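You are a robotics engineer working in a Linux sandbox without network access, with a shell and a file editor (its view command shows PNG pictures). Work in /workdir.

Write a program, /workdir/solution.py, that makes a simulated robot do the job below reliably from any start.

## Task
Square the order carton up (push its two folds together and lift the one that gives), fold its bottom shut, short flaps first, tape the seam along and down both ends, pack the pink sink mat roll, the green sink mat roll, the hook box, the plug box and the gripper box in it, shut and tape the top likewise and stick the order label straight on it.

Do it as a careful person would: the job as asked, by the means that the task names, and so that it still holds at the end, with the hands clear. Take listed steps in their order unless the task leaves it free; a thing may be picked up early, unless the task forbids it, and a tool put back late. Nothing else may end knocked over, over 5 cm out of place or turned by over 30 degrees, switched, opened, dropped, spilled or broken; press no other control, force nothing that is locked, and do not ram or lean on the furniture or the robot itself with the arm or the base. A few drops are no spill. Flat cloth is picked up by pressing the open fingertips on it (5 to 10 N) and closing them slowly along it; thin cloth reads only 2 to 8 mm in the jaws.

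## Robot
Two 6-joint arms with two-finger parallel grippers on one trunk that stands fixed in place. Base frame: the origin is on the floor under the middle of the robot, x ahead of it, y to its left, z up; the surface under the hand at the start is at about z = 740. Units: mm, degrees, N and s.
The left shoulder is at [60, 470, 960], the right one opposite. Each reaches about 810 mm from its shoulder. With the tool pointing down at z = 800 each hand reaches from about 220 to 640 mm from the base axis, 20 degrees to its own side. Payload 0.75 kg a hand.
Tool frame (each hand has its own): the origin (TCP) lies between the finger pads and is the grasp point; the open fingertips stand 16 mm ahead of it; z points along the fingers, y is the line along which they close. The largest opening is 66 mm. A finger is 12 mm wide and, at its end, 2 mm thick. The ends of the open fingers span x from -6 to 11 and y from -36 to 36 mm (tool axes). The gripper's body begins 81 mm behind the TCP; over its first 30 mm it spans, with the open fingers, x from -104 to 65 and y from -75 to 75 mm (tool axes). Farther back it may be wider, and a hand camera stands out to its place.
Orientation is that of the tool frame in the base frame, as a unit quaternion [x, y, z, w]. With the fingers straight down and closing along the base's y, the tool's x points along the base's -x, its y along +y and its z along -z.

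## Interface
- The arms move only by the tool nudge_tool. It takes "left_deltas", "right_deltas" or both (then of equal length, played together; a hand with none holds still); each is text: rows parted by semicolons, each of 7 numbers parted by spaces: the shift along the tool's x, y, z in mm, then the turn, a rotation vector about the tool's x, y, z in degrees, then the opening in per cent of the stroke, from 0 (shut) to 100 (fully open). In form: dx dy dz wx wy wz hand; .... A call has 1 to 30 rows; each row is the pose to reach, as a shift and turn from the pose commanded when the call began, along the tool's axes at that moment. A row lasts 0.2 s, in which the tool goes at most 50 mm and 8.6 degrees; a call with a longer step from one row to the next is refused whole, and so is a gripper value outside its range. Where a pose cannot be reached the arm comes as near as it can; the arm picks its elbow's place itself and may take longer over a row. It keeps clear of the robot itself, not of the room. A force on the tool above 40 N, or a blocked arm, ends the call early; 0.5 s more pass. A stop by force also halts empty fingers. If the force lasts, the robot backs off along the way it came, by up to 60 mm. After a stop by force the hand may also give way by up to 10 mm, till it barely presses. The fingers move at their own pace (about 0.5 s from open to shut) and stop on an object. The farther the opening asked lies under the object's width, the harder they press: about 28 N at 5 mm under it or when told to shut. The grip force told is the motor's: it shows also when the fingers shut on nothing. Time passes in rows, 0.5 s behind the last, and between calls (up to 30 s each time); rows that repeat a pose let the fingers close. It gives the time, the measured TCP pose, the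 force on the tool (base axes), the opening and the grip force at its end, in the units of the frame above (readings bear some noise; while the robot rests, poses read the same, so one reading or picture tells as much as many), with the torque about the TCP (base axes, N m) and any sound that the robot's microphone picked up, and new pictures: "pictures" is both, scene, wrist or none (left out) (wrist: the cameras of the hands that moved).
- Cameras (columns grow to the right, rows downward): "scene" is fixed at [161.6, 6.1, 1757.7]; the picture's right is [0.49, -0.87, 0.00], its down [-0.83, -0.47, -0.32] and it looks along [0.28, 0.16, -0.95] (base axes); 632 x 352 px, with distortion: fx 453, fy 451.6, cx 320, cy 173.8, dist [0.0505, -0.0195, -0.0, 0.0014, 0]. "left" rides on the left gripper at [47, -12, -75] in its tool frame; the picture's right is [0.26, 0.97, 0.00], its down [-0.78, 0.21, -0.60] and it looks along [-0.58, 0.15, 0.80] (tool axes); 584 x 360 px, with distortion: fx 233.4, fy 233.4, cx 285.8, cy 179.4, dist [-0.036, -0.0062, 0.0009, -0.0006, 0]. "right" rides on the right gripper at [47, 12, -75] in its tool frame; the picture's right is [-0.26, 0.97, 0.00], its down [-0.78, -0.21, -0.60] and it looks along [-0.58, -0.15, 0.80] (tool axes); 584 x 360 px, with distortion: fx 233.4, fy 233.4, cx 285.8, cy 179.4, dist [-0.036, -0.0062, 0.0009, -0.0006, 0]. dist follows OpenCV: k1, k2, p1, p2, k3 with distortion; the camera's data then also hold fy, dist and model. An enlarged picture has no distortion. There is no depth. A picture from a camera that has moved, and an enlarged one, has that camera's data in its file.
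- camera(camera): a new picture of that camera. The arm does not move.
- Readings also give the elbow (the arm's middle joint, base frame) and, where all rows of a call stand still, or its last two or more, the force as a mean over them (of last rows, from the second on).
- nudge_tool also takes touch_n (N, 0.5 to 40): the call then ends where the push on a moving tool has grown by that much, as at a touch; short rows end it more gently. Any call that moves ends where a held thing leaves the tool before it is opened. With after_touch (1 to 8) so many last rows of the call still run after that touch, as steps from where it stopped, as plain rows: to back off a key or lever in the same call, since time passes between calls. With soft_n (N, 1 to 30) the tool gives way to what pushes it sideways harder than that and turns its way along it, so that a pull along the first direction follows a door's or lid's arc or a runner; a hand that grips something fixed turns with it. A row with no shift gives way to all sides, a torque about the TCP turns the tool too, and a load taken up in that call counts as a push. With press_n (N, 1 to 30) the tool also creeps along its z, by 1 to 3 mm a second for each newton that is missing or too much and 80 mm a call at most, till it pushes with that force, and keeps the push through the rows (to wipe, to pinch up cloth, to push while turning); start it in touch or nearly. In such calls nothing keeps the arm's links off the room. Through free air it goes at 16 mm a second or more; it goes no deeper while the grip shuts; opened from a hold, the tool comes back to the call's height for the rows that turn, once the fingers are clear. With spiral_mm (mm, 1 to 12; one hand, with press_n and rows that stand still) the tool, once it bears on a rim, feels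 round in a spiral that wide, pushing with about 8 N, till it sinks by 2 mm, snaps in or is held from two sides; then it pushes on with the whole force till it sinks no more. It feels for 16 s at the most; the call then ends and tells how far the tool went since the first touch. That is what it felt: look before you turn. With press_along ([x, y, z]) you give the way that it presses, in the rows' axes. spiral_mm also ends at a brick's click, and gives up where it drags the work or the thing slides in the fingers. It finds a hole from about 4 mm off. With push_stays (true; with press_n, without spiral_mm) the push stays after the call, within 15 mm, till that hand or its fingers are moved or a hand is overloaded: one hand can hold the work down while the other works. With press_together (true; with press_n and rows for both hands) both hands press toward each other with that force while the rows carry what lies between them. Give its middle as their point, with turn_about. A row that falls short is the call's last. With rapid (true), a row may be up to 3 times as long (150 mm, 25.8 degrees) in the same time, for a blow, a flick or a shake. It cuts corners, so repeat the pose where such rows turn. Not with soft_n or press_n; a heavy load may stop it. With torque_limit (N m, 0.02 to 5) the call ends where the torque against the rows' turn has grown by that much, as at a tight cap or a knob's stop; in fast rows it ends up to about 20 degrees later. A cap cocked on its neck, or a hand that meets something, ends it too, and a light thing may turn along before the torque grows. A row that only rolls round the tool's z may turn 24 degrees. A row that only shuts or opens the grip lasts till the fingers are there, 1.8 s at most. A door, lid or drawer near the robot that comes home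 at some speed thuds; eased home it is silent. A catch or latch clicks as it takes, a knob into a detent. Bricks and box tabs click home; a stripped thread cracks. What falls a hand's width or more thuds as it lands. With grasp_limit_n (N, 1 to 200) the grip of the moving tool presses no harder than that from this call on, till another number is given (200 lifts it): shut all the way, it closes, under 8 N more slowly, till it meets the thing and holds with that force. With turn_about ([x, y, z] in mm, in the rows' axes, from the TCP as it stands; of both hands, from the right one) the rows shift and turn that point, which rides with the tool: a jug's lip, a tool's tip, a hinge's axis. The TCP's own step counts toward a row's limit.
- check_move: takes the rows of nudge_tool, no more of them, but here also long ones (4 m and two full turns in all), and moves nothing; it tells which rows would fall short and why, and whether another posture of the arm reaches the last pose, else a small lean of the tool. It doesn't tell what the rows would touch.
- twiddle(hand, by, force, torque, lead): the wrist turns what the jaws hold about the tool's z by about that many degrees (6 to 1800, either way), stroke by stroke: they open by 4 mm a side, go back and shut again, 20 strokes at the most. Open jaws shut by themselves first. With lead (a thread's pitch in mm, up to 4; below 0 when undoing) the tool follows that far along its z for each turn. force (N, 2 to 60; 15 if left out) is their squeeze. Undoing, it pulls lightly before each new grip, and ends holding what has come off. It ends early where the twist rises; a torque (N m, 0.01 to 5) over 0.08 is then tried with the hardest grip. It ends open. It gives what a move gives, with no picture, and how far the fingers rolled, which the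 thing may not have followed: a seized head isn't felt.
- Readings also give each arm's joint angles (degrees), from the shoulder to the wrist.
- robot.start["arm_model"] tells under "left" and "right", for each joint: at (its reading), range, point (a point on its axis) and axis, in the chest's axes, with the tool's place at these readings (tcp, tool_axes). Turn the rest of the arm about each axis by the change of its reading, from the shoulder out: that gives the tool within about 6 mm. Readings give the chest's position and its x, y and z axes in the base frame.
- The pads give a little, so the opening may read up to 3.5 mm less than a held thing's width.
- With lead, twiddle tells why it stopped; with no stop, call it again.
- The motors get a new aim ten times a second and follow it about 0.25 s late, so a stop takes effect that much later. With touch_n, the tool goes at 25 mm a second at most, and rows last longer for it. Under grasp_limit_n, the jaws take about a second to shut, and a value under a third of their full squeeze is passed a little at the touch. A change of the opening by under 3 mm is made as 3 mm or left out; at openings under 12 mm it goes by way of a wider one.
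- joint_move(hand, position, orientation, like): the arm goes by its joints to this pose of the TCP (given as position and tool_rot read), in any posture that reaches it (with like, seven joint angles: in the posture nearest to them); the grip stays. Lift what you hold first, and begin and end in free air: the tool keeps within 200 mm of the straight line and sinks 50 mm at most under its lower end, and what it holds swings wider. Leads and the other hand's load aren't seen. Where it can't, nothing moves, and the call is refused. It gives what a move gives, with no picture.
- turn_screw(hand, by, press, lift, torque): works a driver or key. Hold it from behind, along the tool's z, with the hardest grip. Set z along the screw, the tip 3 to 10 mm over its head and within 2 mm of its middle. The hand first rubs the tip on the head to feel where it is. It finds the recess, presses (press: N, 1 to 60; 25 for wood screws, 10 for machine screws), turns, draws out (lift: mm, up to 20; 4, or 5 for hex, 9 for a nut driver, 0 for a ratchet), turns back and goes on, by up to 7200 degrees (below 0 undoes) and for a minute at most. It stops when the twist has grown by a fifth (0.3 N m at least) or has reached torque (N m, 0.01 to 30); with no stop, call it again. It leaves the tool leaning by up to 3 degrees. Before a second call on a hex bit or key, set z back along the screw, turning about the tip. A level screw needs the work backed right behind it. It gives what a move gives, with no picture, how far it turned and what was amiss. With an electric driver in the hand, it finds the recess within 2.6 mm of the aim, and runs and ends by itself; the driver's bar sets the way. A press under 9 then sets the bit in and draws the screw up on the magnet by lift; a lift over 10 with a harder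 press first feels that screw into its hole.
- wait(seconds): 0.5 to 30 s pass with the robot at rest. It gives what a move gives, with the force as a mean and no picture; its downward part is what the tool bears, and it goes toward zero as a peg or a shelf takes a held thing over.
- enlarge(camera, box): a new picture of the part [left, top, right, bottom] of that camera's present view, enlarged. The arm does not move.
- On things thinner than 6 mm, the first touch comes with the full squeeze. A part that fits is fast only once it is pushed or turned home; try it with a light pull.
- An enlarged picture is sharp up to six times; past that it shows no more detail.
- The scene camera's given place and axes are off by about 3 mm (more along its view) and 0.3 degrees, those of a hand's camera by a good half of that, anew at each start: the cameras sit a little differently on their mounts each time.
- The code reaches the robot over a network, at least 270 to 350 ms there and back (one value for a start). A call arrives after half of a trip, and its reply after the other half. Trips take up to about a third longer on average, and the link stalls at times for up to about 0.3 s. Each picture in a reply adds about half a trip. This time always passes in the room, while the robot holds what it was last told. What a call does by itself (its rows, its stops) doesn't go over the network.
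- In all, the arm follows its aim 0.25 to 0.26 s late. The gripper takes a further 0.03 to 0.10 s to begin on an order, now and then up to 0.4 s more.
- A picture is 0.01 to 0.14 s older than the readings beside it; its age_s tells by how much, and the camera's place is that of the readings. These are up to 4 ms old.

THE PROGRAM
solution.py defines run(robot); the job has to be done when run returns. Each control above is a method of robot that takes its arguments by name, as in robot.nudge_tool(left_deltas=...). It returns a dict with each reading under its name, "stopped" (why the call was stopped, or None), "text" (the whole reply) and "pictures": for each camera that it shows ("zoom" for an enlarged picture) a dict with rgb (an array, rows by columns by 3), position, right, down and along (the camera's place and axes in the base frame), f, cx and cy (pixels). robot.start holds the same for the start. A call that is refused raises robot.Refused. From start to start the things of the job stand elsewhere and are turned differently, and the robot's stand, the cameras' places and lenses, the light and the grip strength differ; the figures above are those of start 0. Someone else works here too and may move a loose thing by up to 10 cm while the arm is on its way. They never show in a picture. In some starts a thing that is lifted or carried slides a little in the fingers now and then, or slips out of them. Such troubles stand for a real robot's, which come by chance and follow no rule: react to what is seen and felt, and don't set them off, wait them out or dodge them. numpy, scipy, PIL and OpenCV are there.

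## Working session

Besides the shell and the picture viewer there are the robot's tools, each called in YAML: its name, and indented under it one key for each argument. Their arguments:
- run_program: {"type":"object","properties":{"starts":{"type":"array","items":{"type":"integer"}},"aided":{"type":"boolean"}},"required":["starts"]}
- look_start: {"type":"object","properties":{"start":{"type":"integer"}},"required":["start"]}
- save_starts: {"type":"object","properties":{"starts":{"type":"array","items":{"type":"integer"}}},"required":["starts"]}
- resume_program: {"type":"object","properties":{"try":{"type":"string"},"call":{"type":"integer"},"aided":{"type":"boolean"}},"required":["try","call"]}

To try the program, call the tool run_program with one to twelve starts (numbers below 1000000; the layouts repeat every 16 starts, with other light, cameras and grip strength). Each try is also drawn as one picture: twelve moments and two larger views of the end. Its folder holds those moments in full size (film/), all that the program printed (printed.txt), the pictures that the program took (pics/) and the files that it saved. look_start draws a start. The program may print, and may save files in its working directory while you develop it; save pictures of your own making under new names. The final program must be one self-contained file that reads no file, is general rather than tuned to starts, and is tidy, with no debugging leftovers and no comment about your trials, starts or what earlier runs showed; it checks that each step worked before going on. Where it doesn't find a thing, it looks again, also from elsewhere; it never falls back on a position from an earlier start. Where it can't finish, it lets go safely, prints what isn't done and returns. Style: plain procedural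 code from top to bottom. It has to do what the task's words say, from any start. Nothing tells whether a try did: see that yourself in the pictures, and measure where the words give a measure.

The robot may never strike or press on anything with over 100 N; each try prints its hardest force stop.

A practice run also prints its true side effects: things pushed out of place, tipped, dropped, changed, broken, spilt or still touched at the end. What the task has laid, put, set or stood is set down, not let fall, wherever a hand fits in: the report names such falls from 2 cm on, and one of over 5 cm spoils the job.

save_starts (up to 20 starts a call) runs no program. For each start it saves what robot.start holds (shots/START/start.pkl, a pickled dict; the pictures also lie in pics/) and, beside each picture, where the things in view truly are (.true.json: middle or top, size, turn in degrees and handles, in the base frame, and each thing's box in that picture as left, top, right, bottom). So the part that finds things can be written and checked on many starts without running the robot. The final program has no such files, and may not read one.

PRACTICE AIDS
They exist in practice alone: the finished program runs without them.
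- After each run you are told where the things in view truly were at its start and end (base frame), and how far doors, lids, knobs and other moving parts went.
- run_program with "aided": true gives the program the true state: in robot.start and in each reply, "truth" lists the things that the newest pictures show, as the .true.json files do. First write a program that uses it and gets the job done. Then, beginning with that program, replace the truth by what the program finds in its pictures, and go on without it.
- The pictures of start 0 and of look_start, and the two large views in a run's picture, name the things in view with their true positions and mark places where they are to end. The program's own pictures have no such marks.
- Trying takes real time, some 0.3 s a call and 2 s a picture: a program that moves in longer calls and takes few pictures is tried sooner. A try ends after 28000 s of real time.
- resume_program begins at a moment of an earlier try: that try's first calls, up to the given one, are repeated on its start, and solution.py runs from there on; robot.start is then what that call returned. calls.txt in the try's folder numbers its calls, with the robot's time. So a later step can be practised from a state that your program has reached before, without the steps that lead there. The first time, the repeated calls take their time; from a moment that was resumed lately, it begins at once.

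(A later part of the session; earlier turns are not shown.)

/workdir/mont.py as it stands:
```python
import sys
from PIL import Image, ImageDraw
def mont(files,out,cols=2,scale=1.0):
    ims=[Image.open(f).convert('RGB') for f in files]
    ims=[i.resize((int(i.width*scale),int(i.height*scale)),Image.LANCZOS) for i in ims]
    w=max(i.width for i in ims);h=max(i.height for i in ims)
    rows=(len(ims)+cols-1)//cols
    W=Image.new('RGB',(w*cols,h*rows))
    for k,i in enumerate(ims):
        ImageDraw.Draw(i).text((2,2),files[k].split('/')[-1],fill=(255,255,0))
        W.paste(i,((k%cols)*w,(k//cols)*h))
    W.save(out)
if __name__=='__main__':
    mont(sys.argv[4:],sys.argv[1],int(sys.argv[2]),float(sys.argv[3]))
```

```bash
cd /workdir; cat dev/lib.py; cat dev/e4.py; cat b.sh last.sh; ls
```

```text
import numpy as np, json, cv2
from scipy.spatial.transform import Rotation as Rot
A=lambda *v: np.array(v[0] if len(v)==1 else v,float)
unit=lambda v: A(v)/np.linalg.norm(v)
X,Y,Z=np.eye(3)
rad=np.radians
def turn(axis,deg): return Rot.from_rotvec(unit(axis)*rad(deg)).as_matrix()
def frame(z,x):
    z=unit(z); x=unit(A(x)-(A(x)@z)*z); return np.column_stack([x,np.cross(z,x),z])
def quat(R): return [float(v) for v in Rot.from_matrix(R).as_quat()]
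def rotvec(R): return np.degrees(Rot.from_matrix(R).as_rotvec())
def px(p,P):
    d=np.array(P,float)-p['position']; z=d@p['along']
    return np.array([p['cx']+p['f']*(d@p['right'])/z, p['cy']+p['f']*(d@p['down'])/z])
S=dict(cmd={},grip={},last=None)
HANDS=('left','right')
def init(robot):
    S['robot']=robot; S['last']=robot.start
    for h in HANDS:
        S['cmd'][h]=pose(h); S['grip'][h]=100 if robot.start[h+'_gripper_width']>30 else 0
def pose(h):
    r=S['last']; return A(r[h+'_position']),Rot.from_quat(r[h+'_tool_rot']).as_matrix()
def force(h): return A(S['last'].get(h+'_mean force',S['last'][h+'_force']))
def width(h): return S['last'][h+'_gripper_width']
def jump(h,p,R,like=None):
    kw={} if like is None else dict(like=list(map(float,like)))
    S['last']=S['robot'].joint_move(hand=h,position=list(map(float,p)),orientation=quat(R),**kw); S['cmd'][h]=(A(p),R)
    if S['last']['stopped']: print('JUMP STOP',h,S['last']['stopped'])
def between(a,b,t): return a[0]+(b[0]-a[0])*t, a[1]@Rot.from_rotvec(rad(rotvec(a[1].T@b[1]))*t).as_matrix()
def move(step=30,deg=7,hold=0,pictures=None,opts={},**ways):
    """ways: hand -> list of (p,R[,grip]); all hands pass their waypoints together"""
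    n=max(len(w) for w in ways.values()); rows={h:[] for h in ways}
    cur={h:S['cmd'][h] for h in ways}; g=dict(S['grip'])
    for k in range(n):
        tgt={}
        for h,w in ways.items():
            q=w[min(k,len(w)-1)]; tgt[h]=(A(q[0]),q[1])
            if len(q)>2: g[h]=q[2]
        m=max(1,*[int(np.ceil(max(np.linalg.norm(tgt[h][0]-cur[h][0])/step,np.linalg.norm(rotvec(cur[h][1].T@tgt[h][1]))/deg))) for h in ways])
        for i in range(1,m+1):
            for h in ways: rows[h].append((*between(cur[h],tgt[h],i/m),g[h]))
        cur=tgt
    for h in ways: rows[h]+=[rows[h][-1]]*hold
    N=len(next(iter(rows.values())))
    for i in range(0,N,30):
        kw=dict(opts)
        for h in ways:
            p0,R0=S['cmd'][h]
            kw[h+'_deltas']=';'.join(' '.join('%.2f'%v for v in (*(R0.T@(p-p0)),*rotvec(R0.T@R),gg)) for p,R,gg in rows[h][i:i+30])
        if pictures and i+30>=N: kw['pictures']=pictures
        r=S['last']=S['robot'].nudge_tool(**kw)
        for h in ways:
            p,R,gg=rows[h][i:i+30][-1]; S['cmd'][h]=(p,R); S['grip'][h]=gg
        if r['stopped']:
            print('STOP',r['stopped'])
            for h in ways: S['cmd'][h]=pose(h)
            return False
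    return True
def grip(h,g,**opts): return move(hold=1,opts=opts,**{h:[(*S['cmd'][h],g)]})
def wait(t): S['last']=S['robot'].wait(seconds=t)
def snap(P=(440,40,800),w=130):
    p=S.setdefault('scene',None) or S['robot'].camera(camera='scene')['pictures']['scene']; S['scene']=p
    c=px(p,P); H,W=p['rgb'].shape[:2]; w=w*p['f']/474*1350/np.linalg.norm(p['position']-A(P))
    r=S['robot'].enlarge(camera='scene',box=[int(max(0,c[0]-w)),int(max(0,c[1]-w*.56)),int(min(W,c[0]+w)),int(min(H,c[1]+w*.56))])
    S['last']={**S['last'],'truth':r.get('truth',[])}
    return r['pictures']['zoom']
def truth(): return {t['name'].replace('order carton ',''):t for t in S['last'].get('truth',[])}
def f1(v): return np.round(A(v),1).tolist()
def log(tag,hands=HANDS,full=False):
    s=f"{tag} t={S['last'].get('time_s')}"
    for h in hands:
        p,R=pose(h); s+=f" | {h[0]} p={np.round(p).astype(int).tolist()} e={np.round(p-S['cmd'][h][0]).astype(int).tolist()} F={np.round(force(h)).astype(int).tolist()} w={width(h)}"
    T=truth()
    s+=' || '+' '.join(f"{''.join(w[:2] for w in k.split()[:2])}={t['now']:.0f}" for k,t in sorted(T.items()) if 'now' in t and 'door' not in k)
    if 'inside' in T: s+=f" in={np.round(T['inside']['top']).astype(int).tolist()},{T['inside']['yaw']}"
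    if S['last'].get('sound'): s+=' SOUND '+str(S['last']['sound'])
    print(s)
import pickle,base64,zlib
_log=open('log.txt','w')
def print(*a): _log.write(' '.join(map(str,a))+'\n'); _log.flush()
def ck(name):
    wait(0.5)
    d={k:v for k,v in S.items() if k not in('robot','last')}; d['time']=S['last']['time_s']
    if d.get('scene'): d['scene']={**d['scene'],'rgb':np.zeros(d['scene']['rgb'].shape,np.uint8)}
    pickle.dump(d,open(f'ck_{name}.pkl','wb'))
def resume(robot):
    S.update(pickle.loads(zlib.decompress(base64.b64decode(CK)))); S['robot']=robot; S['last']=robot.start
tip=lambda P,R,*g: (A(P)-16*R[:,2],R,*g)
LIMITS=np.array([[-175,175],[-104,70],[2,178],[-175,175],[-105,126],[-175,175]],float)
def ik(h,p,R,flip=False):
    """joint readings (6) for a TCP pose, None if the wrist is out of reach"""
    s=1 if h=='left' else -1
    w=A(p)-199.7*R[:,2]-A(60,470*s,960)
    az=np.arctan2(w[1],w[0]); r=np.hypot(w[0],w[1]); d=np.linalg.norm(w)
    if d>605: return None
    up=np.arctan2(r,w[2])-np.arccos((305.9**2+d*d-300**2)/(2*305.9*d))
    fo=np.arctan2(r-305.9*np.sin(up),w[2]-305.9*np.cos(up))
    q2=np.degrees(up)-11.22; q4=np.degrees(fo)-q2
    F=turn(Z,np.degrees(az))@turn(Y,np.degrees(fo))
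    a,b,c=Rot.from_matrix(F.T@R).as_euler('ZYZ',degrees=True)
    if flip: a,b,c=a+180,-b,c+180
    wrap=lambda v:(v+180)%360-180
    return A(-s*np.degrees(az),q2,q4,-s*wrap(a),b,-s*wrap(c))
def margin(q): return -999 if q is None else min((q-LIMITS[:,0]).min(),(LIMITS[:,1]-q).min())
def jumpq(h,p,R,flip=False):
    q=ik(h,p,R,flip); jump(h,p,R,None if q is None else np.insert(q,2,0))
def gunlog(tag):
    t=truth().get('red tape gun'); p,R=pose('right')
    log(tag,['right'])
    print('     rot err',f1(rotvec(S['cmd']['right'][1].T@R)),'T',S['last']['right_wrist_torque'],{k:v for k,v in (t or {}).items() if k not in('name','box','size','foot_top_z')}, 'handle in tool',f1(R.T@(A(t['handles'][0])-p)) if t else '', 'centre',f1(R.T@(A(t['centre'])-p)) if t else '')
def hcam(h):
    r=S['robot'].camera(camera=h); S['last']={**S['last'],'truth':r.get('truth',[])}; return r['pictures'][h]
def lagged(h,p,R,*g):
    """command that would put the reading at p,R if the present lag stays"""
    cp,cR=S['cmd'][h]; mp,mR=pose(h); return (A(p)+cp-mp,cR@mR.T@R,*g)
def camlook(hand,C,T,roll=0):
    s=1 if hand=='left' else -1
    Rc=np.column_stack([unit([0.26*s,0.97,0]),unit([-.78,.21*s,-.6]),unit([-.58,.15*s,.8])])
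    a=unit(A(T)-A(C)); dn=unit(Z-(Z@a)*a); rt=np.cross(dn,a)
    Rw=turn(a,roll)@np.column_stack([rt,dn,a])
    R=Rot.from_matrix(Rw@Rc.T).as_matrix()
    return A(C)-R@A(47,-12*s,-75),R
def hzoom(h,P,w):
    p0,R=pose(h); s=1 if h=='left' else -1
    p=dict(position=p0+R@A(47,-12*s,-75),right=R@unit([0.26*s,0.97,0]),down=R@unit([-.78,.21*s,-.6]),along=R@unit([-.58,.15*s,.8]),f=233.4,cx=285.8,cy=179.4)
    c=px(p,P)
    try:
        r=S['robot'].enlarge(camera=h,box=[int(max(0,c[0]-w)),int(max(0,c[1]-w*.6)),int(min(584,c[0]+w)),int(min(360,c[1]+w*.6))])
        S['last']={**S['last'],'truth':r.get('truth',[])}
        return r['pictures']['zoom']
    except S['robot'].Refused as e: print(e)
def carton():
    """true centre and axes (long, short, toward bottom) from the truth"""
    T=truth(); out={}
    for k,t in T.items():
        if 'flap' in k: out[k]=(A(t['pivot']),A(t['axis']),A(t['centre']))
    return out
def run(robot):
    resume(robot)
    C=A(455,18,827)
    def clamp(C,M,gap,tilt):
        return {h:[tip(C+M@A(0,s*(122+gap),0),M@turn(X,s*tilt)@frame(-s*Y,-Z),100)] for h,s in(('left',1),('right',-1))}
    M=turn(Z,-2)
    for h,w in clamp(C+100*Z,M,70,25).items(): jumpq(h,*w[0][:2])
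    print(S['last']['left_joint angles'],S['last']['right_joint angles'])
    move(**clamp(C+8*Z,M,25,25)); log('near')
    move(step=6,hold=1,**clamp(C+8*Z,M,-14,25)); log('clamp'); snap()
    C2=A(410,0,935)
    move(step=12,deg=4,hold=1,**clamp(C2,np.eye(3),-14,0)); log('lift')
    move(step=12,deg=4,hold=1,**clamp(C2,turn(Y,90),-14,0)); log('turn'); snap()
    move(step=8,deg=4,hold=1,**clamp(A(410,0,885),turn(Y,90),-14,0)); log('down')
    move(step=8,deg=4,hold=1,**clamp(A(410,0,885),turn(Y,90),50,0)); log('free'); snap()
    print(carton())
    ck('d')
    def push(th,r,lean,out=0):
        return {h:[tip(A(410,s*(120-r*np.sin(rad(th))+out*np.cos(rad(th))),930+r*np.cos(rad(th))+out*np.sin(rad(th))),turn(X,-s*lean)@frame(-Z,-s*Y),0)] for h,s in(('left',1),('right',-1))}
    move(**{h:[(S['cmd'][h][0]+90*Z,S['cmd'][h][1],0)] for h in HANDS})
    for h,w in push(0,60,70,50).items(): jumpq(h,*w[0][:2])
    print(S['last']['left_joint angles'],S['last']['right_joint angles'])
    lean=lambda th: np.interp(th,[0,90,135],[70,55,25])
    for top in (90,112,135):
        for th in np.linspace(top-45 if top>90 else 0,top,4): move(step=8,hold=0,**push(th,55,lean(th),0)); log(f'th{th}')
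        snap()
        for th in np.linspace(top,20,4)[1:]: move(step=12,**push(th,55,lean(th),0))
        wait(1); log('rel')
    snap()
    ck('e')
#!/bin/bash
cd /workdir; cat dev/${LIB:-lib}.py dev/$1.py > solution.py
if [ -n "$2" ]; then python3 - $2 $3 >> solution.py <<'P'
import sys,glob,pickle,base64,zlib
D=glob.glob(f'runs/{sys.argv[1]}*')[0]
f=glob.glob(f'{D}/**/ck_{sys.argv[2]}.pkl',recursive=True)[0]
b=open(f,'rb').read(); t=pickle.loads(b)['time']
c=min((abs(float(l.split()[1])-t),int(l.split()[0])) for l in open(D+'/calls.txt') if 'wait' in l)
print('CK=%r'%base64.b64encode(zlib.compress(b)).decode())
print(D,'call',c[1],file=sys.stderr)
P
fi
#!/bin/bash
# print the log of the newest run and make a montage of its pictures
cd /workdir; D=$(ls -dt runs/* | head -1); echo $D; cut -c1-${W:-260} $(find $D -name log.txt) | tail -n ${N:-200}
F=$(ls $D/pics/*.png | grep -v '/000_' | grep -E "${G:-zoom}" | tail -n ${1:-12})
[ -n "$F" ] && python3 mont.py pics/m.png ${C:-3} ${SC:-0.8} $F
b.sh
dev
last.sh
mont.py
pics
runs
shots
solution.py
start0
```

resume_program:
  try: "010_start15"
  call: 52
  aided: true

```text
start 15: the program ran to its end; ended at 168 s after 44 calls; force stops 3, the hardest at 42 N; side effects: none; picture: runs/014_start15/film.png
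truly, at the start (base frame, mm): sink mat roll middle [410.0, 310.0, 760.0], turned 0.0 degrees; order carton inside top [395.0, 120.0, 828.0], turned -90.0 degrees; sink mat roll middle [410.0, 385.0, 760.0], turned 0.0 degrees; hook box middle [345.0, -230.0, 757.0], turned 0.0 degrees; plug box middle [440.0, -230.0, 757.0], turned 0.0 degrees; gripper box middle [530.0, -230.0, 755.0], turned 0.0 degrees; order label middle [620.0, 330.0, 815.0], turned -90.0 degrees; order carton left bottom flap middle [350.0, 155.0, 749.0], turned to 0.0 degrees (shut 90.0, open 0.0); order carton back bottom flap middle [346.0, -50.0, 752.0], turned to 0.0 degrees (shut 90.0, open 0.0); order carton left wall middle [440.0, 155.0, 749.0], turned to 2.0 degrees (shut 90.0, open 0.0); order carton front bottom flap middle [346.0, 120.0, 742.0], turned to 0.0 degrees (shut 90.0, open 0.0); order carton back wall middle [440.0, -50.0, 752.0], turned to 178.0 degrees (shut 90.0, open 0.0); order carton left top flap middle [530.0, 155.0, 749.0], turned to 0.0 degrees (shut 90.0, open 0.0); order carton back top flap middle [534.0, -50.0, 752.0], turned to 0.0 degrees (shut 90.0, open 0.0); order carton front top flap middle [534.0, 120.0, 742.0], turned to 0.0 degrees (shut 90.0, open 0.0); label feeder middle [646.0, 330.0, 777.0], turned -90.0 degrees
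truly, at the end (base frame, mm): sink mat roll middle [413.0, 302.0, 760.0], turned 0.0 degrees; sink mat roll middle [410.0, 385.0, 760.0], turned 0.0 degrees; hook box middle [345.0, -230.0, 757.0], turned 0.0 degrees; plug box middle [440.0, -230.0, 757.0], turned 0.0 degrees; gripper box middle [530.0, -230.0, 755.0], turned 0.0 degrees; order label middle [620.0, 330.0, 815.0], turned -90.0 degrees; order carton back wall middle [418.0, -61.0, 915.0], turned to 86.1 degrees (shut 90.0, open 0.0); order carton back bottom flap middle [325.0, -55.0, 915.0], turned to 0.1 degrees (shut 90.0, open 0.0); order carton back top flap middle [512.0, -67.0, 915.0], turned to 0.1 degrees (shut 90.0, open 0.0); order carton left wall middle [425.0, 55.0, 828.0], turned to 93.9 degrees (shut 90.0, open 0.0); order carton left bottom flap middle [336.0, 60.0, 828.0], turned to -0.0 degrees (shut 90.0, open 0.0); order carton right wall middle [410.0, -188.0, 829.0], turned to 93.9 degrees (shut 90.0, open 0.0); order carton right bottom flap middle [321.0, -183.0, 828.0], turned to -0.0 degrees (shut 90.0, open 0.0); order carton right top flap middle [500.0, -193.0, 828.0], turned to 0.7 degrees (shut 90.0, open 0.0); order carton left top flap middle [515.0, 49.0, 828.0], turned to -0.0 degrees (shut 90.0, open 0.0); order carton front bottom flap middle [324.0, -67.0, 742.0], turned to 0.9 degrees (shut 90.0, open 0.0)
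truly, parts that move: order carton left bottom flap turns from 90 (shut) to 0 (open) degrees: 0 at the start, 0 to 0 on the way, -0 at the end; order carton back bottom flap turns from 90 (shut) to 0 (open) degrees: 0 at the start, 0 to 0.1 on the way, 0.1 at the end; order carton left wall turns from 90 (shut) to 0 (open) degrees: 2 at the start, 2 to 135 on the way, 93.9 at the end; order carton front bottom flap turns from 90 (shut) to 0 (open) degrees: 0 at the start, 0 to 1.2 on the way, 0.9 at the end; order carton back wall turns from 90 (shut) to 0 (open) degrees: 178 at the start, 45 to 178 on the way, 86.1 at the end; order carton left top flap turns from 90 (shut) to 0 (open) degrees: 0 at the start, 0 to 0 on the way, -0 at the end; order carton back top flap turns from 90 (shut) to 0 (open) degrees: 0 at the start, 0 to 0.1 on the way, 0.1 at the end; order carton front top flap turns from 90 (shut) to 0 (open) degrees: 0 at the start, 0 to 0.1 on the way, 0.1 at the end
```

```bash
cd /workdir; ./last.sh; cat dev/e1.py; cat runs/014_start15/calls.txt | tail -50 | cut -c1-150
```

```text
runs/014_start15
[9.2, 25.4, 0.0, 104.8, 73.5, 69.3, -124.4] [15.3, 22.5, 0.0, 108.9, 79.8, 61.3, -124.5]
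near t=102.2 | l p=[455, 183, 834] e=[-5, 4, -7] F=[-3, 2, 2] w=65.9 | r p=[444, -148, 835] e=[-5, -5, -7] F=[-4, -2, 1] w=65.9 || babo=0 bato=0 bawa=86 frbo=1 lebo=-0 leto=-0 lewa=94 ribo=-0 rito=1 riwa=94
clamp t=104.6 | l p=[465, 160, 831] e=[6, 20, -11] F=[-3, 9, 2] w=65.9 | r p=[457, -124, 829] e=[6, -19, -12] F=[-4, -11, 3] w=65.9 || bato=0 bawa=91 frbo=1 frto=0 lebo=-0 leto=-0 lewa=89 ribo=-0 rito=1 riwa=89
lift t=107.9 | l p=[412, 129, 919] e=[2, 5, -16] F=[4, 0, -4] w=65.9 | r p=[411, -126, 918] e=[1, -2, -17] F=[6, 0, -5] w=65.9 || babo=0 bato=0 bawa=56 lebo=-0 leto=-0 lewa=124 ribo=-0 rito=1 riwa=124 in=[372, -56, 883],-83.0
turn t=113.5 | l p=[410, 128, 921] e=[0, 4, -14] F=[1, 2, -3] w=65.9 | r p=[413, -128, 922] e=[3, -4, -13] F=[4, -1, -3] w=65.9 || babo=0 bato=0 bawa=54 lebo=-0 leto=-0 lewa=126 ribo=-0 rito=1 riwa=126 in=[367, -56, 877],-98.0
down t=116.5 | l p=[410, 131, 878] e=[0, 7, -7] F=[-4, 6, 3] w=65.9 | r p=[412, -130, 881] e=[2, -6, -4] F=[-3, -4, 6] w=65.5 || babo=0 bawa=46 frto=0 lebo=-0 leto=-0 lewa=134 ribo=-0 rito=1 riwa=134 in=[369, -68, 868],-95.0
free t=119.1 | l p=[408, 187, 873] e=[-2, -1, -12] F=[4, -1, -4] w=65.9 | r p=[407, -187, 872] e=[-3, 1, -13] F=[3, 2, -4] w=65.9 || babo=0 bato=0 bawa=86 lebo=-0 leto=-0 lewa=94 ribo=-0 rito=1 riwa=94
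{'left bottom flap': (array([376., 104., 828.]), array([0.  , 0.07, 1.  ]), array([333., 106., 828.])), 'right top flap': (array([ 454., -145.,  828.]), array([0.  , 0.07, 1.  ]), array([ 497., -147.,  828.])), 'right bottom flap': (array([ 361., -140.,  828.]
[15.3, 13.4, 0.0, 115.0, 81.9, 65.9, 57.9] [15.2, 13.5, 0.0, 115.0, 81.7, 66.1, 58.1]
th0.0 t=129.4 | l p=[407, 138, 982] e=[-3, 3, -9] F=[-5, 2, 0] w=0.0 | r p=[407, -139, 981] e=[-3, -4, -9] F=[-5, -2, 0] w=0.0 || babo=0 bato=0 bawa=86 frbo=1 lebo=-0 leto=-0 lewa=94 ribo=-0 rito=1 riwa=94
th30.0 t=131.1 | l p=[407, 111, 976] e=[-3, 4, -8] F=[-4, 2, 0] w=0.0 | r p=[408, -111, 976] e=[-2, -4, -9] F=[-5, -3, -1] w=0.0 || babo=0 bato=0 bawa=86 frbo=1 lebo=-0 leto=-0 lewa=94 ribo=-0 rito=1 riwa=94
th60.0 t=132.7 | l p=[407, 91, 956] e=[-3, 4, -9] F=[-4, 3, 0] w=0.0 | r p=[408, -91, 956] e=[-2, -5, -9] F=[-3, -4, 0] w=0.0 || babo=0 bato=0 bawa=86 frbo=1 lebo=-0 leto=-0 lewa=94 ribo=-0 rito=1 riwa=94
th90.0 t=134.4 | l p=[409, 82, 936] e=[-1, 3, -3] F=[-3, 3, 4] w=0.0 | r p=[408, -83, 930] e=[-2, -5, -9] F=[-4, -3, 0] w=0.0 || babo=0 bato=0 bawa=86 frbo=1 lebo=-0 leto=-0 lewa=94 ribo=-0 rito=1 riwa=94
rel t=140.3 | l p=[409, 115, 973] e=[-1, -1, -15] F=[5, -3, -2] w=0.0 | r p=[408, -114, 973] e=[-2, 2, -15] F=[5, 3, -2] w=0.0 || babo=0 bato=0 bawa=86 frbo=1 lebo=-0 leto=-0 lewa=94 ribo=-0 rito=1 riwa=94
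th67.0 t=142.5 | l p=[408, 87, 951] e=[-2, 4, -9] F=[-4, 3, 1] w=0.0 | r p=[408, -88, 950] e=[-2, -5, -9] F=[-3, -3, 0] w=0.0 || babo=0 bato=0 bawa=86 frbo=1 lebo=-0 leto=-0 lewa=94 ribo=-0 rito=1 riwa=94
th82.0 t=143.7 | l p=[408, 84, 937] e=[-2, 5, -9] F=[-4, 4, 0] w=0.0 | r p=[408, -83, 937] e=[-2, -5, -10] F=[-4, -3, 1] w=0.0 || babo=0 bato=0 bawa=86 frbo=1 lebo=-0 leto=-0 lewa=94 ribo=-0 rito=1 riwa=94
th97.0 t=145.0 | l p=[408, 82, 927] e=[-2, 4, -7] F=[-4, 2, 1] w=0.0 | r p=[408, -83, 925] e=[-2, -5, -9] F=[-4, -4, 1] w=0.0 || babo=0 bato=0 bawa=70 frbo=1 lebo=-0 leto=-0 lewa=110 ribo=-0 rito=1 riwa=110
th112.0 t=146.3 | l p=[411, 85, 916] e=[1, 6, -6] F=[-4, 4, 1] w=0.0 | r p=[408, -84, 913] e=[-2, -5, -9] F=[-4, -3, 0] w=0.0 || babo=0 bato=0 bawa=61 lebo=-0 leto=-0 lewa=119 ribo=-0 rito=1 riwa=119 in=[372, -37, 828],-94.0
rel t=153.1 | l p=[408, 116, 973] e=[-2, 0, -15] F=[5, -3, -1] w=0.0 | r p=[408, -114, 973] e=[-2, 2, -15] F=[4, 2, -1] w=0.0 || babo=0 bato=0 bawa=86 lebo=-0 lewa=94 ribo=-0 rito=1 riwa=94 in=[372, -37, 828],-94.0
th90.0 t=155.5 | l p=[409, 80, 936] e=[-1, 2, -3] F=[-3, 3, 4] w=0.0 | r p=[407, -83, 930] e=[-3, -4, -9] F=[-4, -3, 0] w=0.0 || babo=0 bato=0 bawa=86 lebo=-0 leto=-0 lewa=94 ribo=-0 riwa=94 in=[372, -37, 828],-94.0
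th105.0 t=156.8 | l p=[408, 81, 924] e=[-2, 3, -3] F=[-5, 5, 4] w=0.0 | r p=[407, -82, 919] e=[-3, -4, -8] F=[-4, -2, 1] w=0.0 || babo=0 bato=0 bawa=67 lebo=-0 lewa=113 ribo=-0 rito=1 riwa=113 in=[372, -38, 828],-94.0
th120.0 t=158.0 | l p=[410, 87, 909] e=[0, 6, -6] F=[-4, 4, 4] w=0.0 | r p=[409, -87, 907] e=[-1, -5, -9] F=[-4, -4, 0] w=0.0 || babo=0 bato=0 bawa=57 lebo=-0 lewa=123 ribo=-0 rito=1 riwa=123 in=[374, -55, 828],-95.0
th135.0 t=159.2 | l p=[410, 93, 899] e=[0, 6, -7] F=[-4, 4, 1] w=0.0 | r p=[408, -93, 897] e=[-2, -5, -9] F=[-4, -4, -1] w=0.0 || babo=0 bato=0 bawa=51 lebo=-0 lewa=129 ribo=-0 rito=1 riwa=129 in=[374, -61, 828],-94.0
rel t=166.2 | l p=[408, 114, 973] e=[-2, -1, -15] F=[5, -3, -2] w=0.0 | r p=[408, -115, 973] e=[-2, 0, -15] F=[5, 3, -2] w=0.0 || babo=0 bato=0 bawa=86 lebo=-0 lewa=94 ribo=-0 rito=1 riwa=94 in=[373, -70, 828],-94.0
RL=lambda a: turn(X,-a)@frame(-Z,-Y)
RR=lambda a: turn(X,a)@frame(-Z,Y)
def run(robot):
    resume(robot)
    move(step=8,**{h:[(S['cmd'][h][0]-90*Y,S['cmd'][h][1])] for h in HANDS}); log('shift')
    def at(th,r,**k):
        P3=A(435,-150,745)+A(0,-r*np.cos(rad(th)),r*np.sin(rad(th)))
        move(step=8,hold=1,right=[tip(P3,RR(20))],**k); log(f'th{th}')
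    at(115,150,left=[tip([440,90,765],RL(50))]); snap()
    at(125,145,left=[tip([440,130,765],RL(50))])
    at(135,145,left=[tip([440,220,800],RL(40))]); snap()
    at(150,145,left=[tip([440,300,860],RL(20))])
    at(170,145); snap()
    at(185,145); wait(2); log('w'); snap()
    for th in (165,150,135,120,105,90,75,60): at(th,150)
    wait(5); log('free'); snap()
    ck('c')
47 81.2 s nudge_tool
48 83.3 s nudge_tool
49 85.3 s nudge_tool
50 91.1 s wait
51 91.4 s enlarge
52 92.9 s wait
53 96.7 s joint_move
54 100.5 s joint_move
55 102.2 s nudge_tool
56 104.6 s nudge_tool
57 104.9 s enlarge
58 107.9 s nudge_tool
59 113.5 s nudge_tool
60 113.9 s enlarge
61 116.5 s nudge_tool
62 119.1 s nudge_tool
63 119.4 s enlarge
64 120.9 s wait
65 122.3 s nudge_tool
66 124.7 s joint_move
67 127.2 s joint_move
68 129.4 s nudge_tool
69 131.1 s nudge_tool
70 132.7 s nudge_tool
71 134.4 s nudge_tool
72 134.7 s enlarge
73 136.1 s nudge_tool
74 137.3 s nudge_tool
75 138.5 s nudge_tool
76 140.3 s wait
77 142.5 s nudge_tool
78 143.7 s nudge_tool
79 145.0 s nudge_tool
80 146.3 s nudge_tool
81 146.6 s enlarge
82 148.3 s nudge_tool
83 149.8 s nudge_tool
84 151.3 s nudge_tool
85 153.1 s wait
86 155.5 s nudge_tool
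87 156.8 s nudge_tool
88 158.0 s nudge_tool
89 159.2 s nudge_tool
90 159.5 s enlarge
91 161.5 s nudge_tool
92 162.9 s nudge_tool
93 164.3 s nudge_tool
94 166.2 s wait
95 166.5 s enlarge
96 168.0 s wait
```

View /workdir/runs/014_start15/film.png

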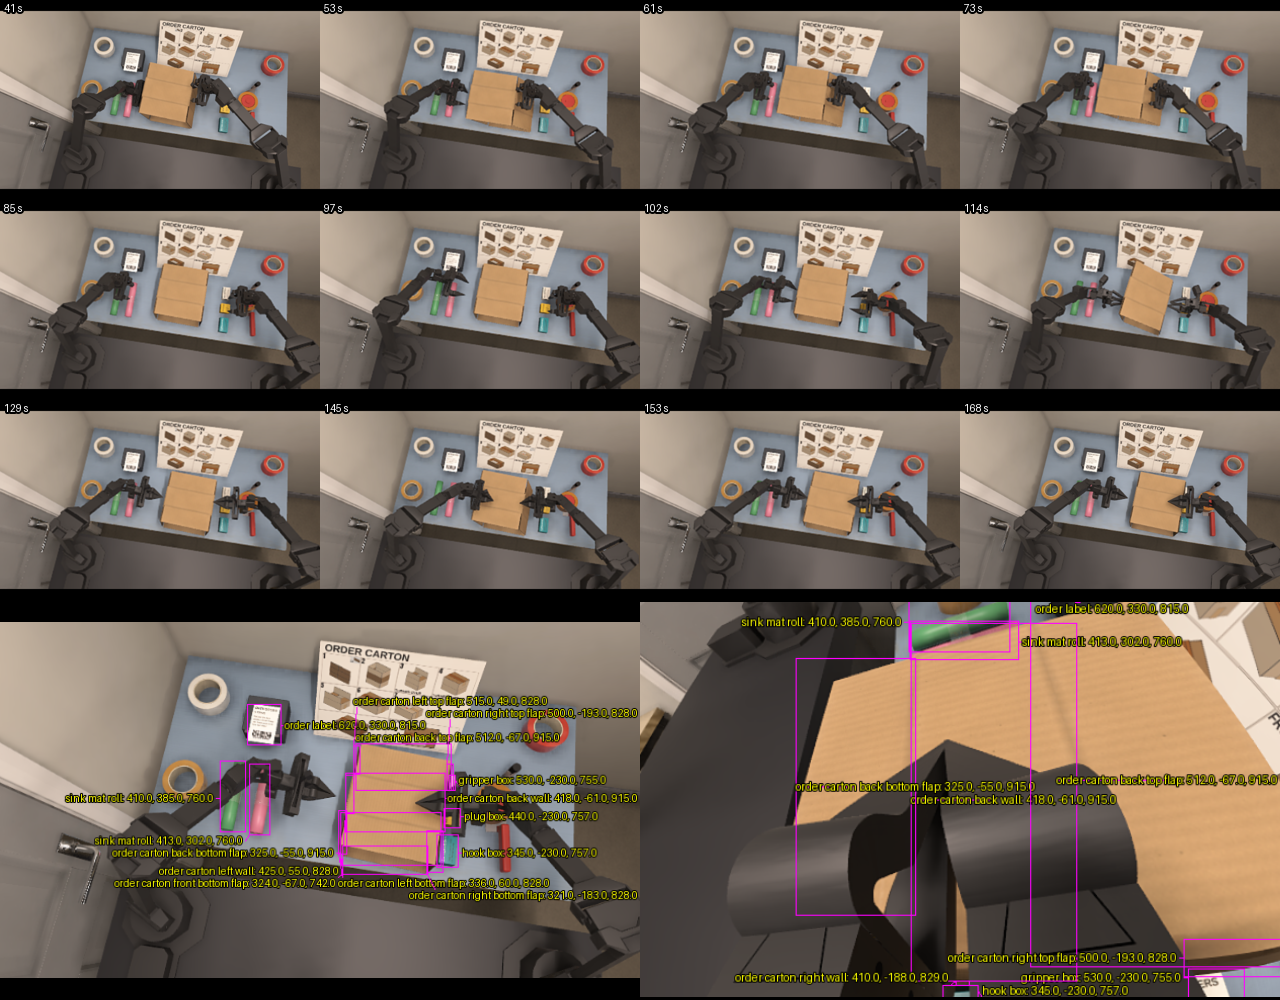

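```bash
cd /workdir; cat dev/e2.py dev/e3.py; ls runs; cat $(find runs/013* -name log.txt) | cut -c1-330; ls runs/013*/pics runs/012*/pics | head -60
```

```text
F=np.diag([-1,1,-1])
def gun(P,lean):
    G=turn(Y,-lean)@np.column_stack([-Z,X,-Y]); return A(P)+G@A(-188,33,-4),G@F
def run(robot):
    init(robot)
    G0=turn(Z,5); R=G0@F; P=A(411,-379.5,767)
    jumpq('left',[380,330,950],frame([0,-1,-.5],Z))
    jumpq('right',P+150*Z,R); move(right=[(P+40*Z,R,80)]); move(step=10,right=[(P,R)],hold=1); gunlog('at')
    grip('right',0); gunlog('grip')
    roller=pose('right')[0]-G0@A(-188,33,-4)
    for a in (8,20,35,50,62):
        G=turn([np.cos(rad(30)),np.sin(rad(30)),0],a)@G0
        c=A(roller[0]-a*.5,roller[1],740+12*np.sin(rad(a))+29*np.cos(rad(a)))
        move(step=10,deg=4,right=[lagged('right',c+G@A(-188,33,-4),G@F)],hold=1); gunlog(f'a{a}')
    snap([500,-380,800],110)
    G=turn([np.cos(rad(30)),np.sin(rad(30)),0],80)@G0
    move(step=20,deg=5,right=[(c+A(-30,0,80)+G@A(-188,33,-4),G@F),gun([500,-330,860],0),gun([520,-60,800],0)],hold=1); gunlog('up');snap([450,-100,900],110); hcam('left')
    ck('g')
    move(left=[tip([440,130,800],turn(X,-20)@frame(-Z,-Y)),tip([440,130,740],turn(X,-20)@frame(-Z,-Y))])
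    for z in (780,765,750):
        move(step=5,right=[gun([520,-60,z],10)],hold=1); gunlog(f'z{z}')
    snap([470,-60,780],70)
    for x in (500,480,440,400):
        move(step=5,right=[gun([x,-60,750],20)],hold=1); gunlog(f'x{x}')
    snap([470,-60,780],70)
    ck('h')
F=np.diag([-1,1,-1])
def gun(P,lean):
    G=turn(Y,-lean)@np.column_stack([-Z,X,-Y]); return A(P)+G@A(-188,33,-4),G@F
def run(robot):
    resume(robot)
    look=lambda P=(450,-60,790): hzoom('left',P,90)
    look()
    for x,z,l in ((360,765,30),(360,790,30),(360,800,0),(370,800,-20),(380,800,-40)):
        move(step=5,deg=3,right=[gun([x,-60,z],l)],hold=1); gunlog(f'{x},{z},{l}'); print(S['last']['text'].split('\n')[-1]); look()
    hcam('left')
002_start1
003_start15
004_start15
005_start15
006_start15
007_start15
008_start15
009_start15
010_start15
011_start15
012_start15
013_start15
014_start15
666 is not a number from 0 to 584
360,765,30 t=55.8 | r p=[297, -58, 932] e=[2, -2, -12] F=[4, 1, -4] w=24.2 || babo=0 bato=0 bawa=178 frbo=0 frto=0 lebo=0 leto=0 lewa=2 in=[403, 112, 828],-90.0
     rot err [0.4, -1.3, 0.8] T [0.09, -0.18, 0.11] {'centre': [342.0, -65.0, 906.0], 'yaw': -4.0, 'tilt': 88, 'handles': [[268.0, -61.0, 966.0]]} handle in tool [43.3, -8.9, -3.9] centre [-45.2, 26.5, -6.0]
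chest axes: [[1.0, 0.0, 0.0005], [0.0, 1.0, -0.0001], [-0.0005, 0.0001, 1.0]]
661 is not a number from 0 to 584
360,790,30 t=58.2 | r p=[296, -58, 951] e=[2, -2, -19] F=[3, 3, -7] w=21.8 || babo=0 bato=0 bawa=178 frbo=0 frto=0 lebo=0 leto=0 lewa=2 in=[403, 112, 828],-90.0
     rot err [0.8, -2.0, 1.6] T [0.2, 0.08, 0.01] {'centre': [335.0, -63.0, 913.0], 'yaw': 0.0, 'tilt': 90, 'handles': [[275.0, -63.0, 987.0]]} handle in tool [41.8, -1.4, -6.2] centre [-51.8, 16.1, -3.2]
chest axes: [[1.0, 0.0, 0.0005], [0.0, 1.0, 0.0], [-0.0005, 0.0, 1.0]]
661 is not a number from 0 to 584
360,800,0 t=63.8 | r p=[386, -56, 971] e=[-7, 0, -17] F=[-5, -2, -3] w=21.8 || babo=0 bato=0 bawa=178 frbo=0 frto=0 lebo=0 leto=0 lewa=2 in=[403, 111, 828],-90.0
     rot err [0.2, -1.7, 1.5] T [0.02, 0.05, -0.06] {'centre': [401.0, -60.0, 918.0], 'yaw': -172.0, 'tilt': 90, 'handles': [[386.0, -60.0, 1012.0]]} handle in tool [41.1, -1.5, -4.8] centre [-52.4, 16.0, -2.1]
chest axes: [[1.0, 0.0, 0.0004], [0.0, 1.0, 0.0], [-0.0004, 0.0, 1.0]]
655 is not a number from 0 to 584
370,800,-20 t=68.4 | r p=[459, -56, 947] e=[-6, 0, -19] F=[-7, -2, -1] w=21.8 || babo=0 bato=0 bawa=178 frbo=0 frto=0 lebo=0 leto=0 lewa=2 in=[403, 111, 828],-90.0
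     rot err [-0.5, -1.7, 1.2] T [0.01, -0.06, -0.13] {'centre': [455.0, -60.0, 891.0], 'yaw': -179.0, 'tilt': 89, 'handles': [[473.0, -59.0, 985.0]]} handle in tool [40.6, -1.0, -4.3] centre [-53.6, 16.2, -2.4]
chest axes: [[1.0, 0.0, 0.0004], [0.0, 1.0, 0.0], [-0.0004, 0.0, 1.0]]
653 is not a number from 0 to 584
380,800,-40 t=72.9 | r p=[519, -55, 903] e=[-7, 1, -20] F=[-7, -2, -1] w=21.8 || babo=0 bato=0 bawa=178 frbo=0 frto=0 lebo=0 leto=0 lewa=2 in=[403, 111, 828],-90.0
     rot err [-1.0, -1.6, 1.1] T [0.05, -0.16, -0.13] {'centre': [497.0, -59.0, 852.0], 'yaw': -179.0, 'tilt': 89, 'handles': [[545.0, -58.0, 934.0]]} handle in tool [40.4, -0.9, -4.3] centre [-53.0, 16.9, -2.3]
chest axes: [[1.0, 0.0, 0.0004], [0.0, 1.0, 0.0], [-0.0004, 0.0, 1.0]]
654 is not a number from 0 to 584
runs/012_start15/pics:
000_left.json
000_left.png
000_right.json
000_right.png
000_scene.json
000_scene.png
014_scene.json
014_scene.png
015_zoom.json
015_zoom.png
019_zoom.json
019_zoom.png
020_left.json
020_left.png
028_zoom.json
028_zoom.png
035_zoom.json
035_zoom.png

runs/013_start15/pics:
046_left.json
046_left.png
```

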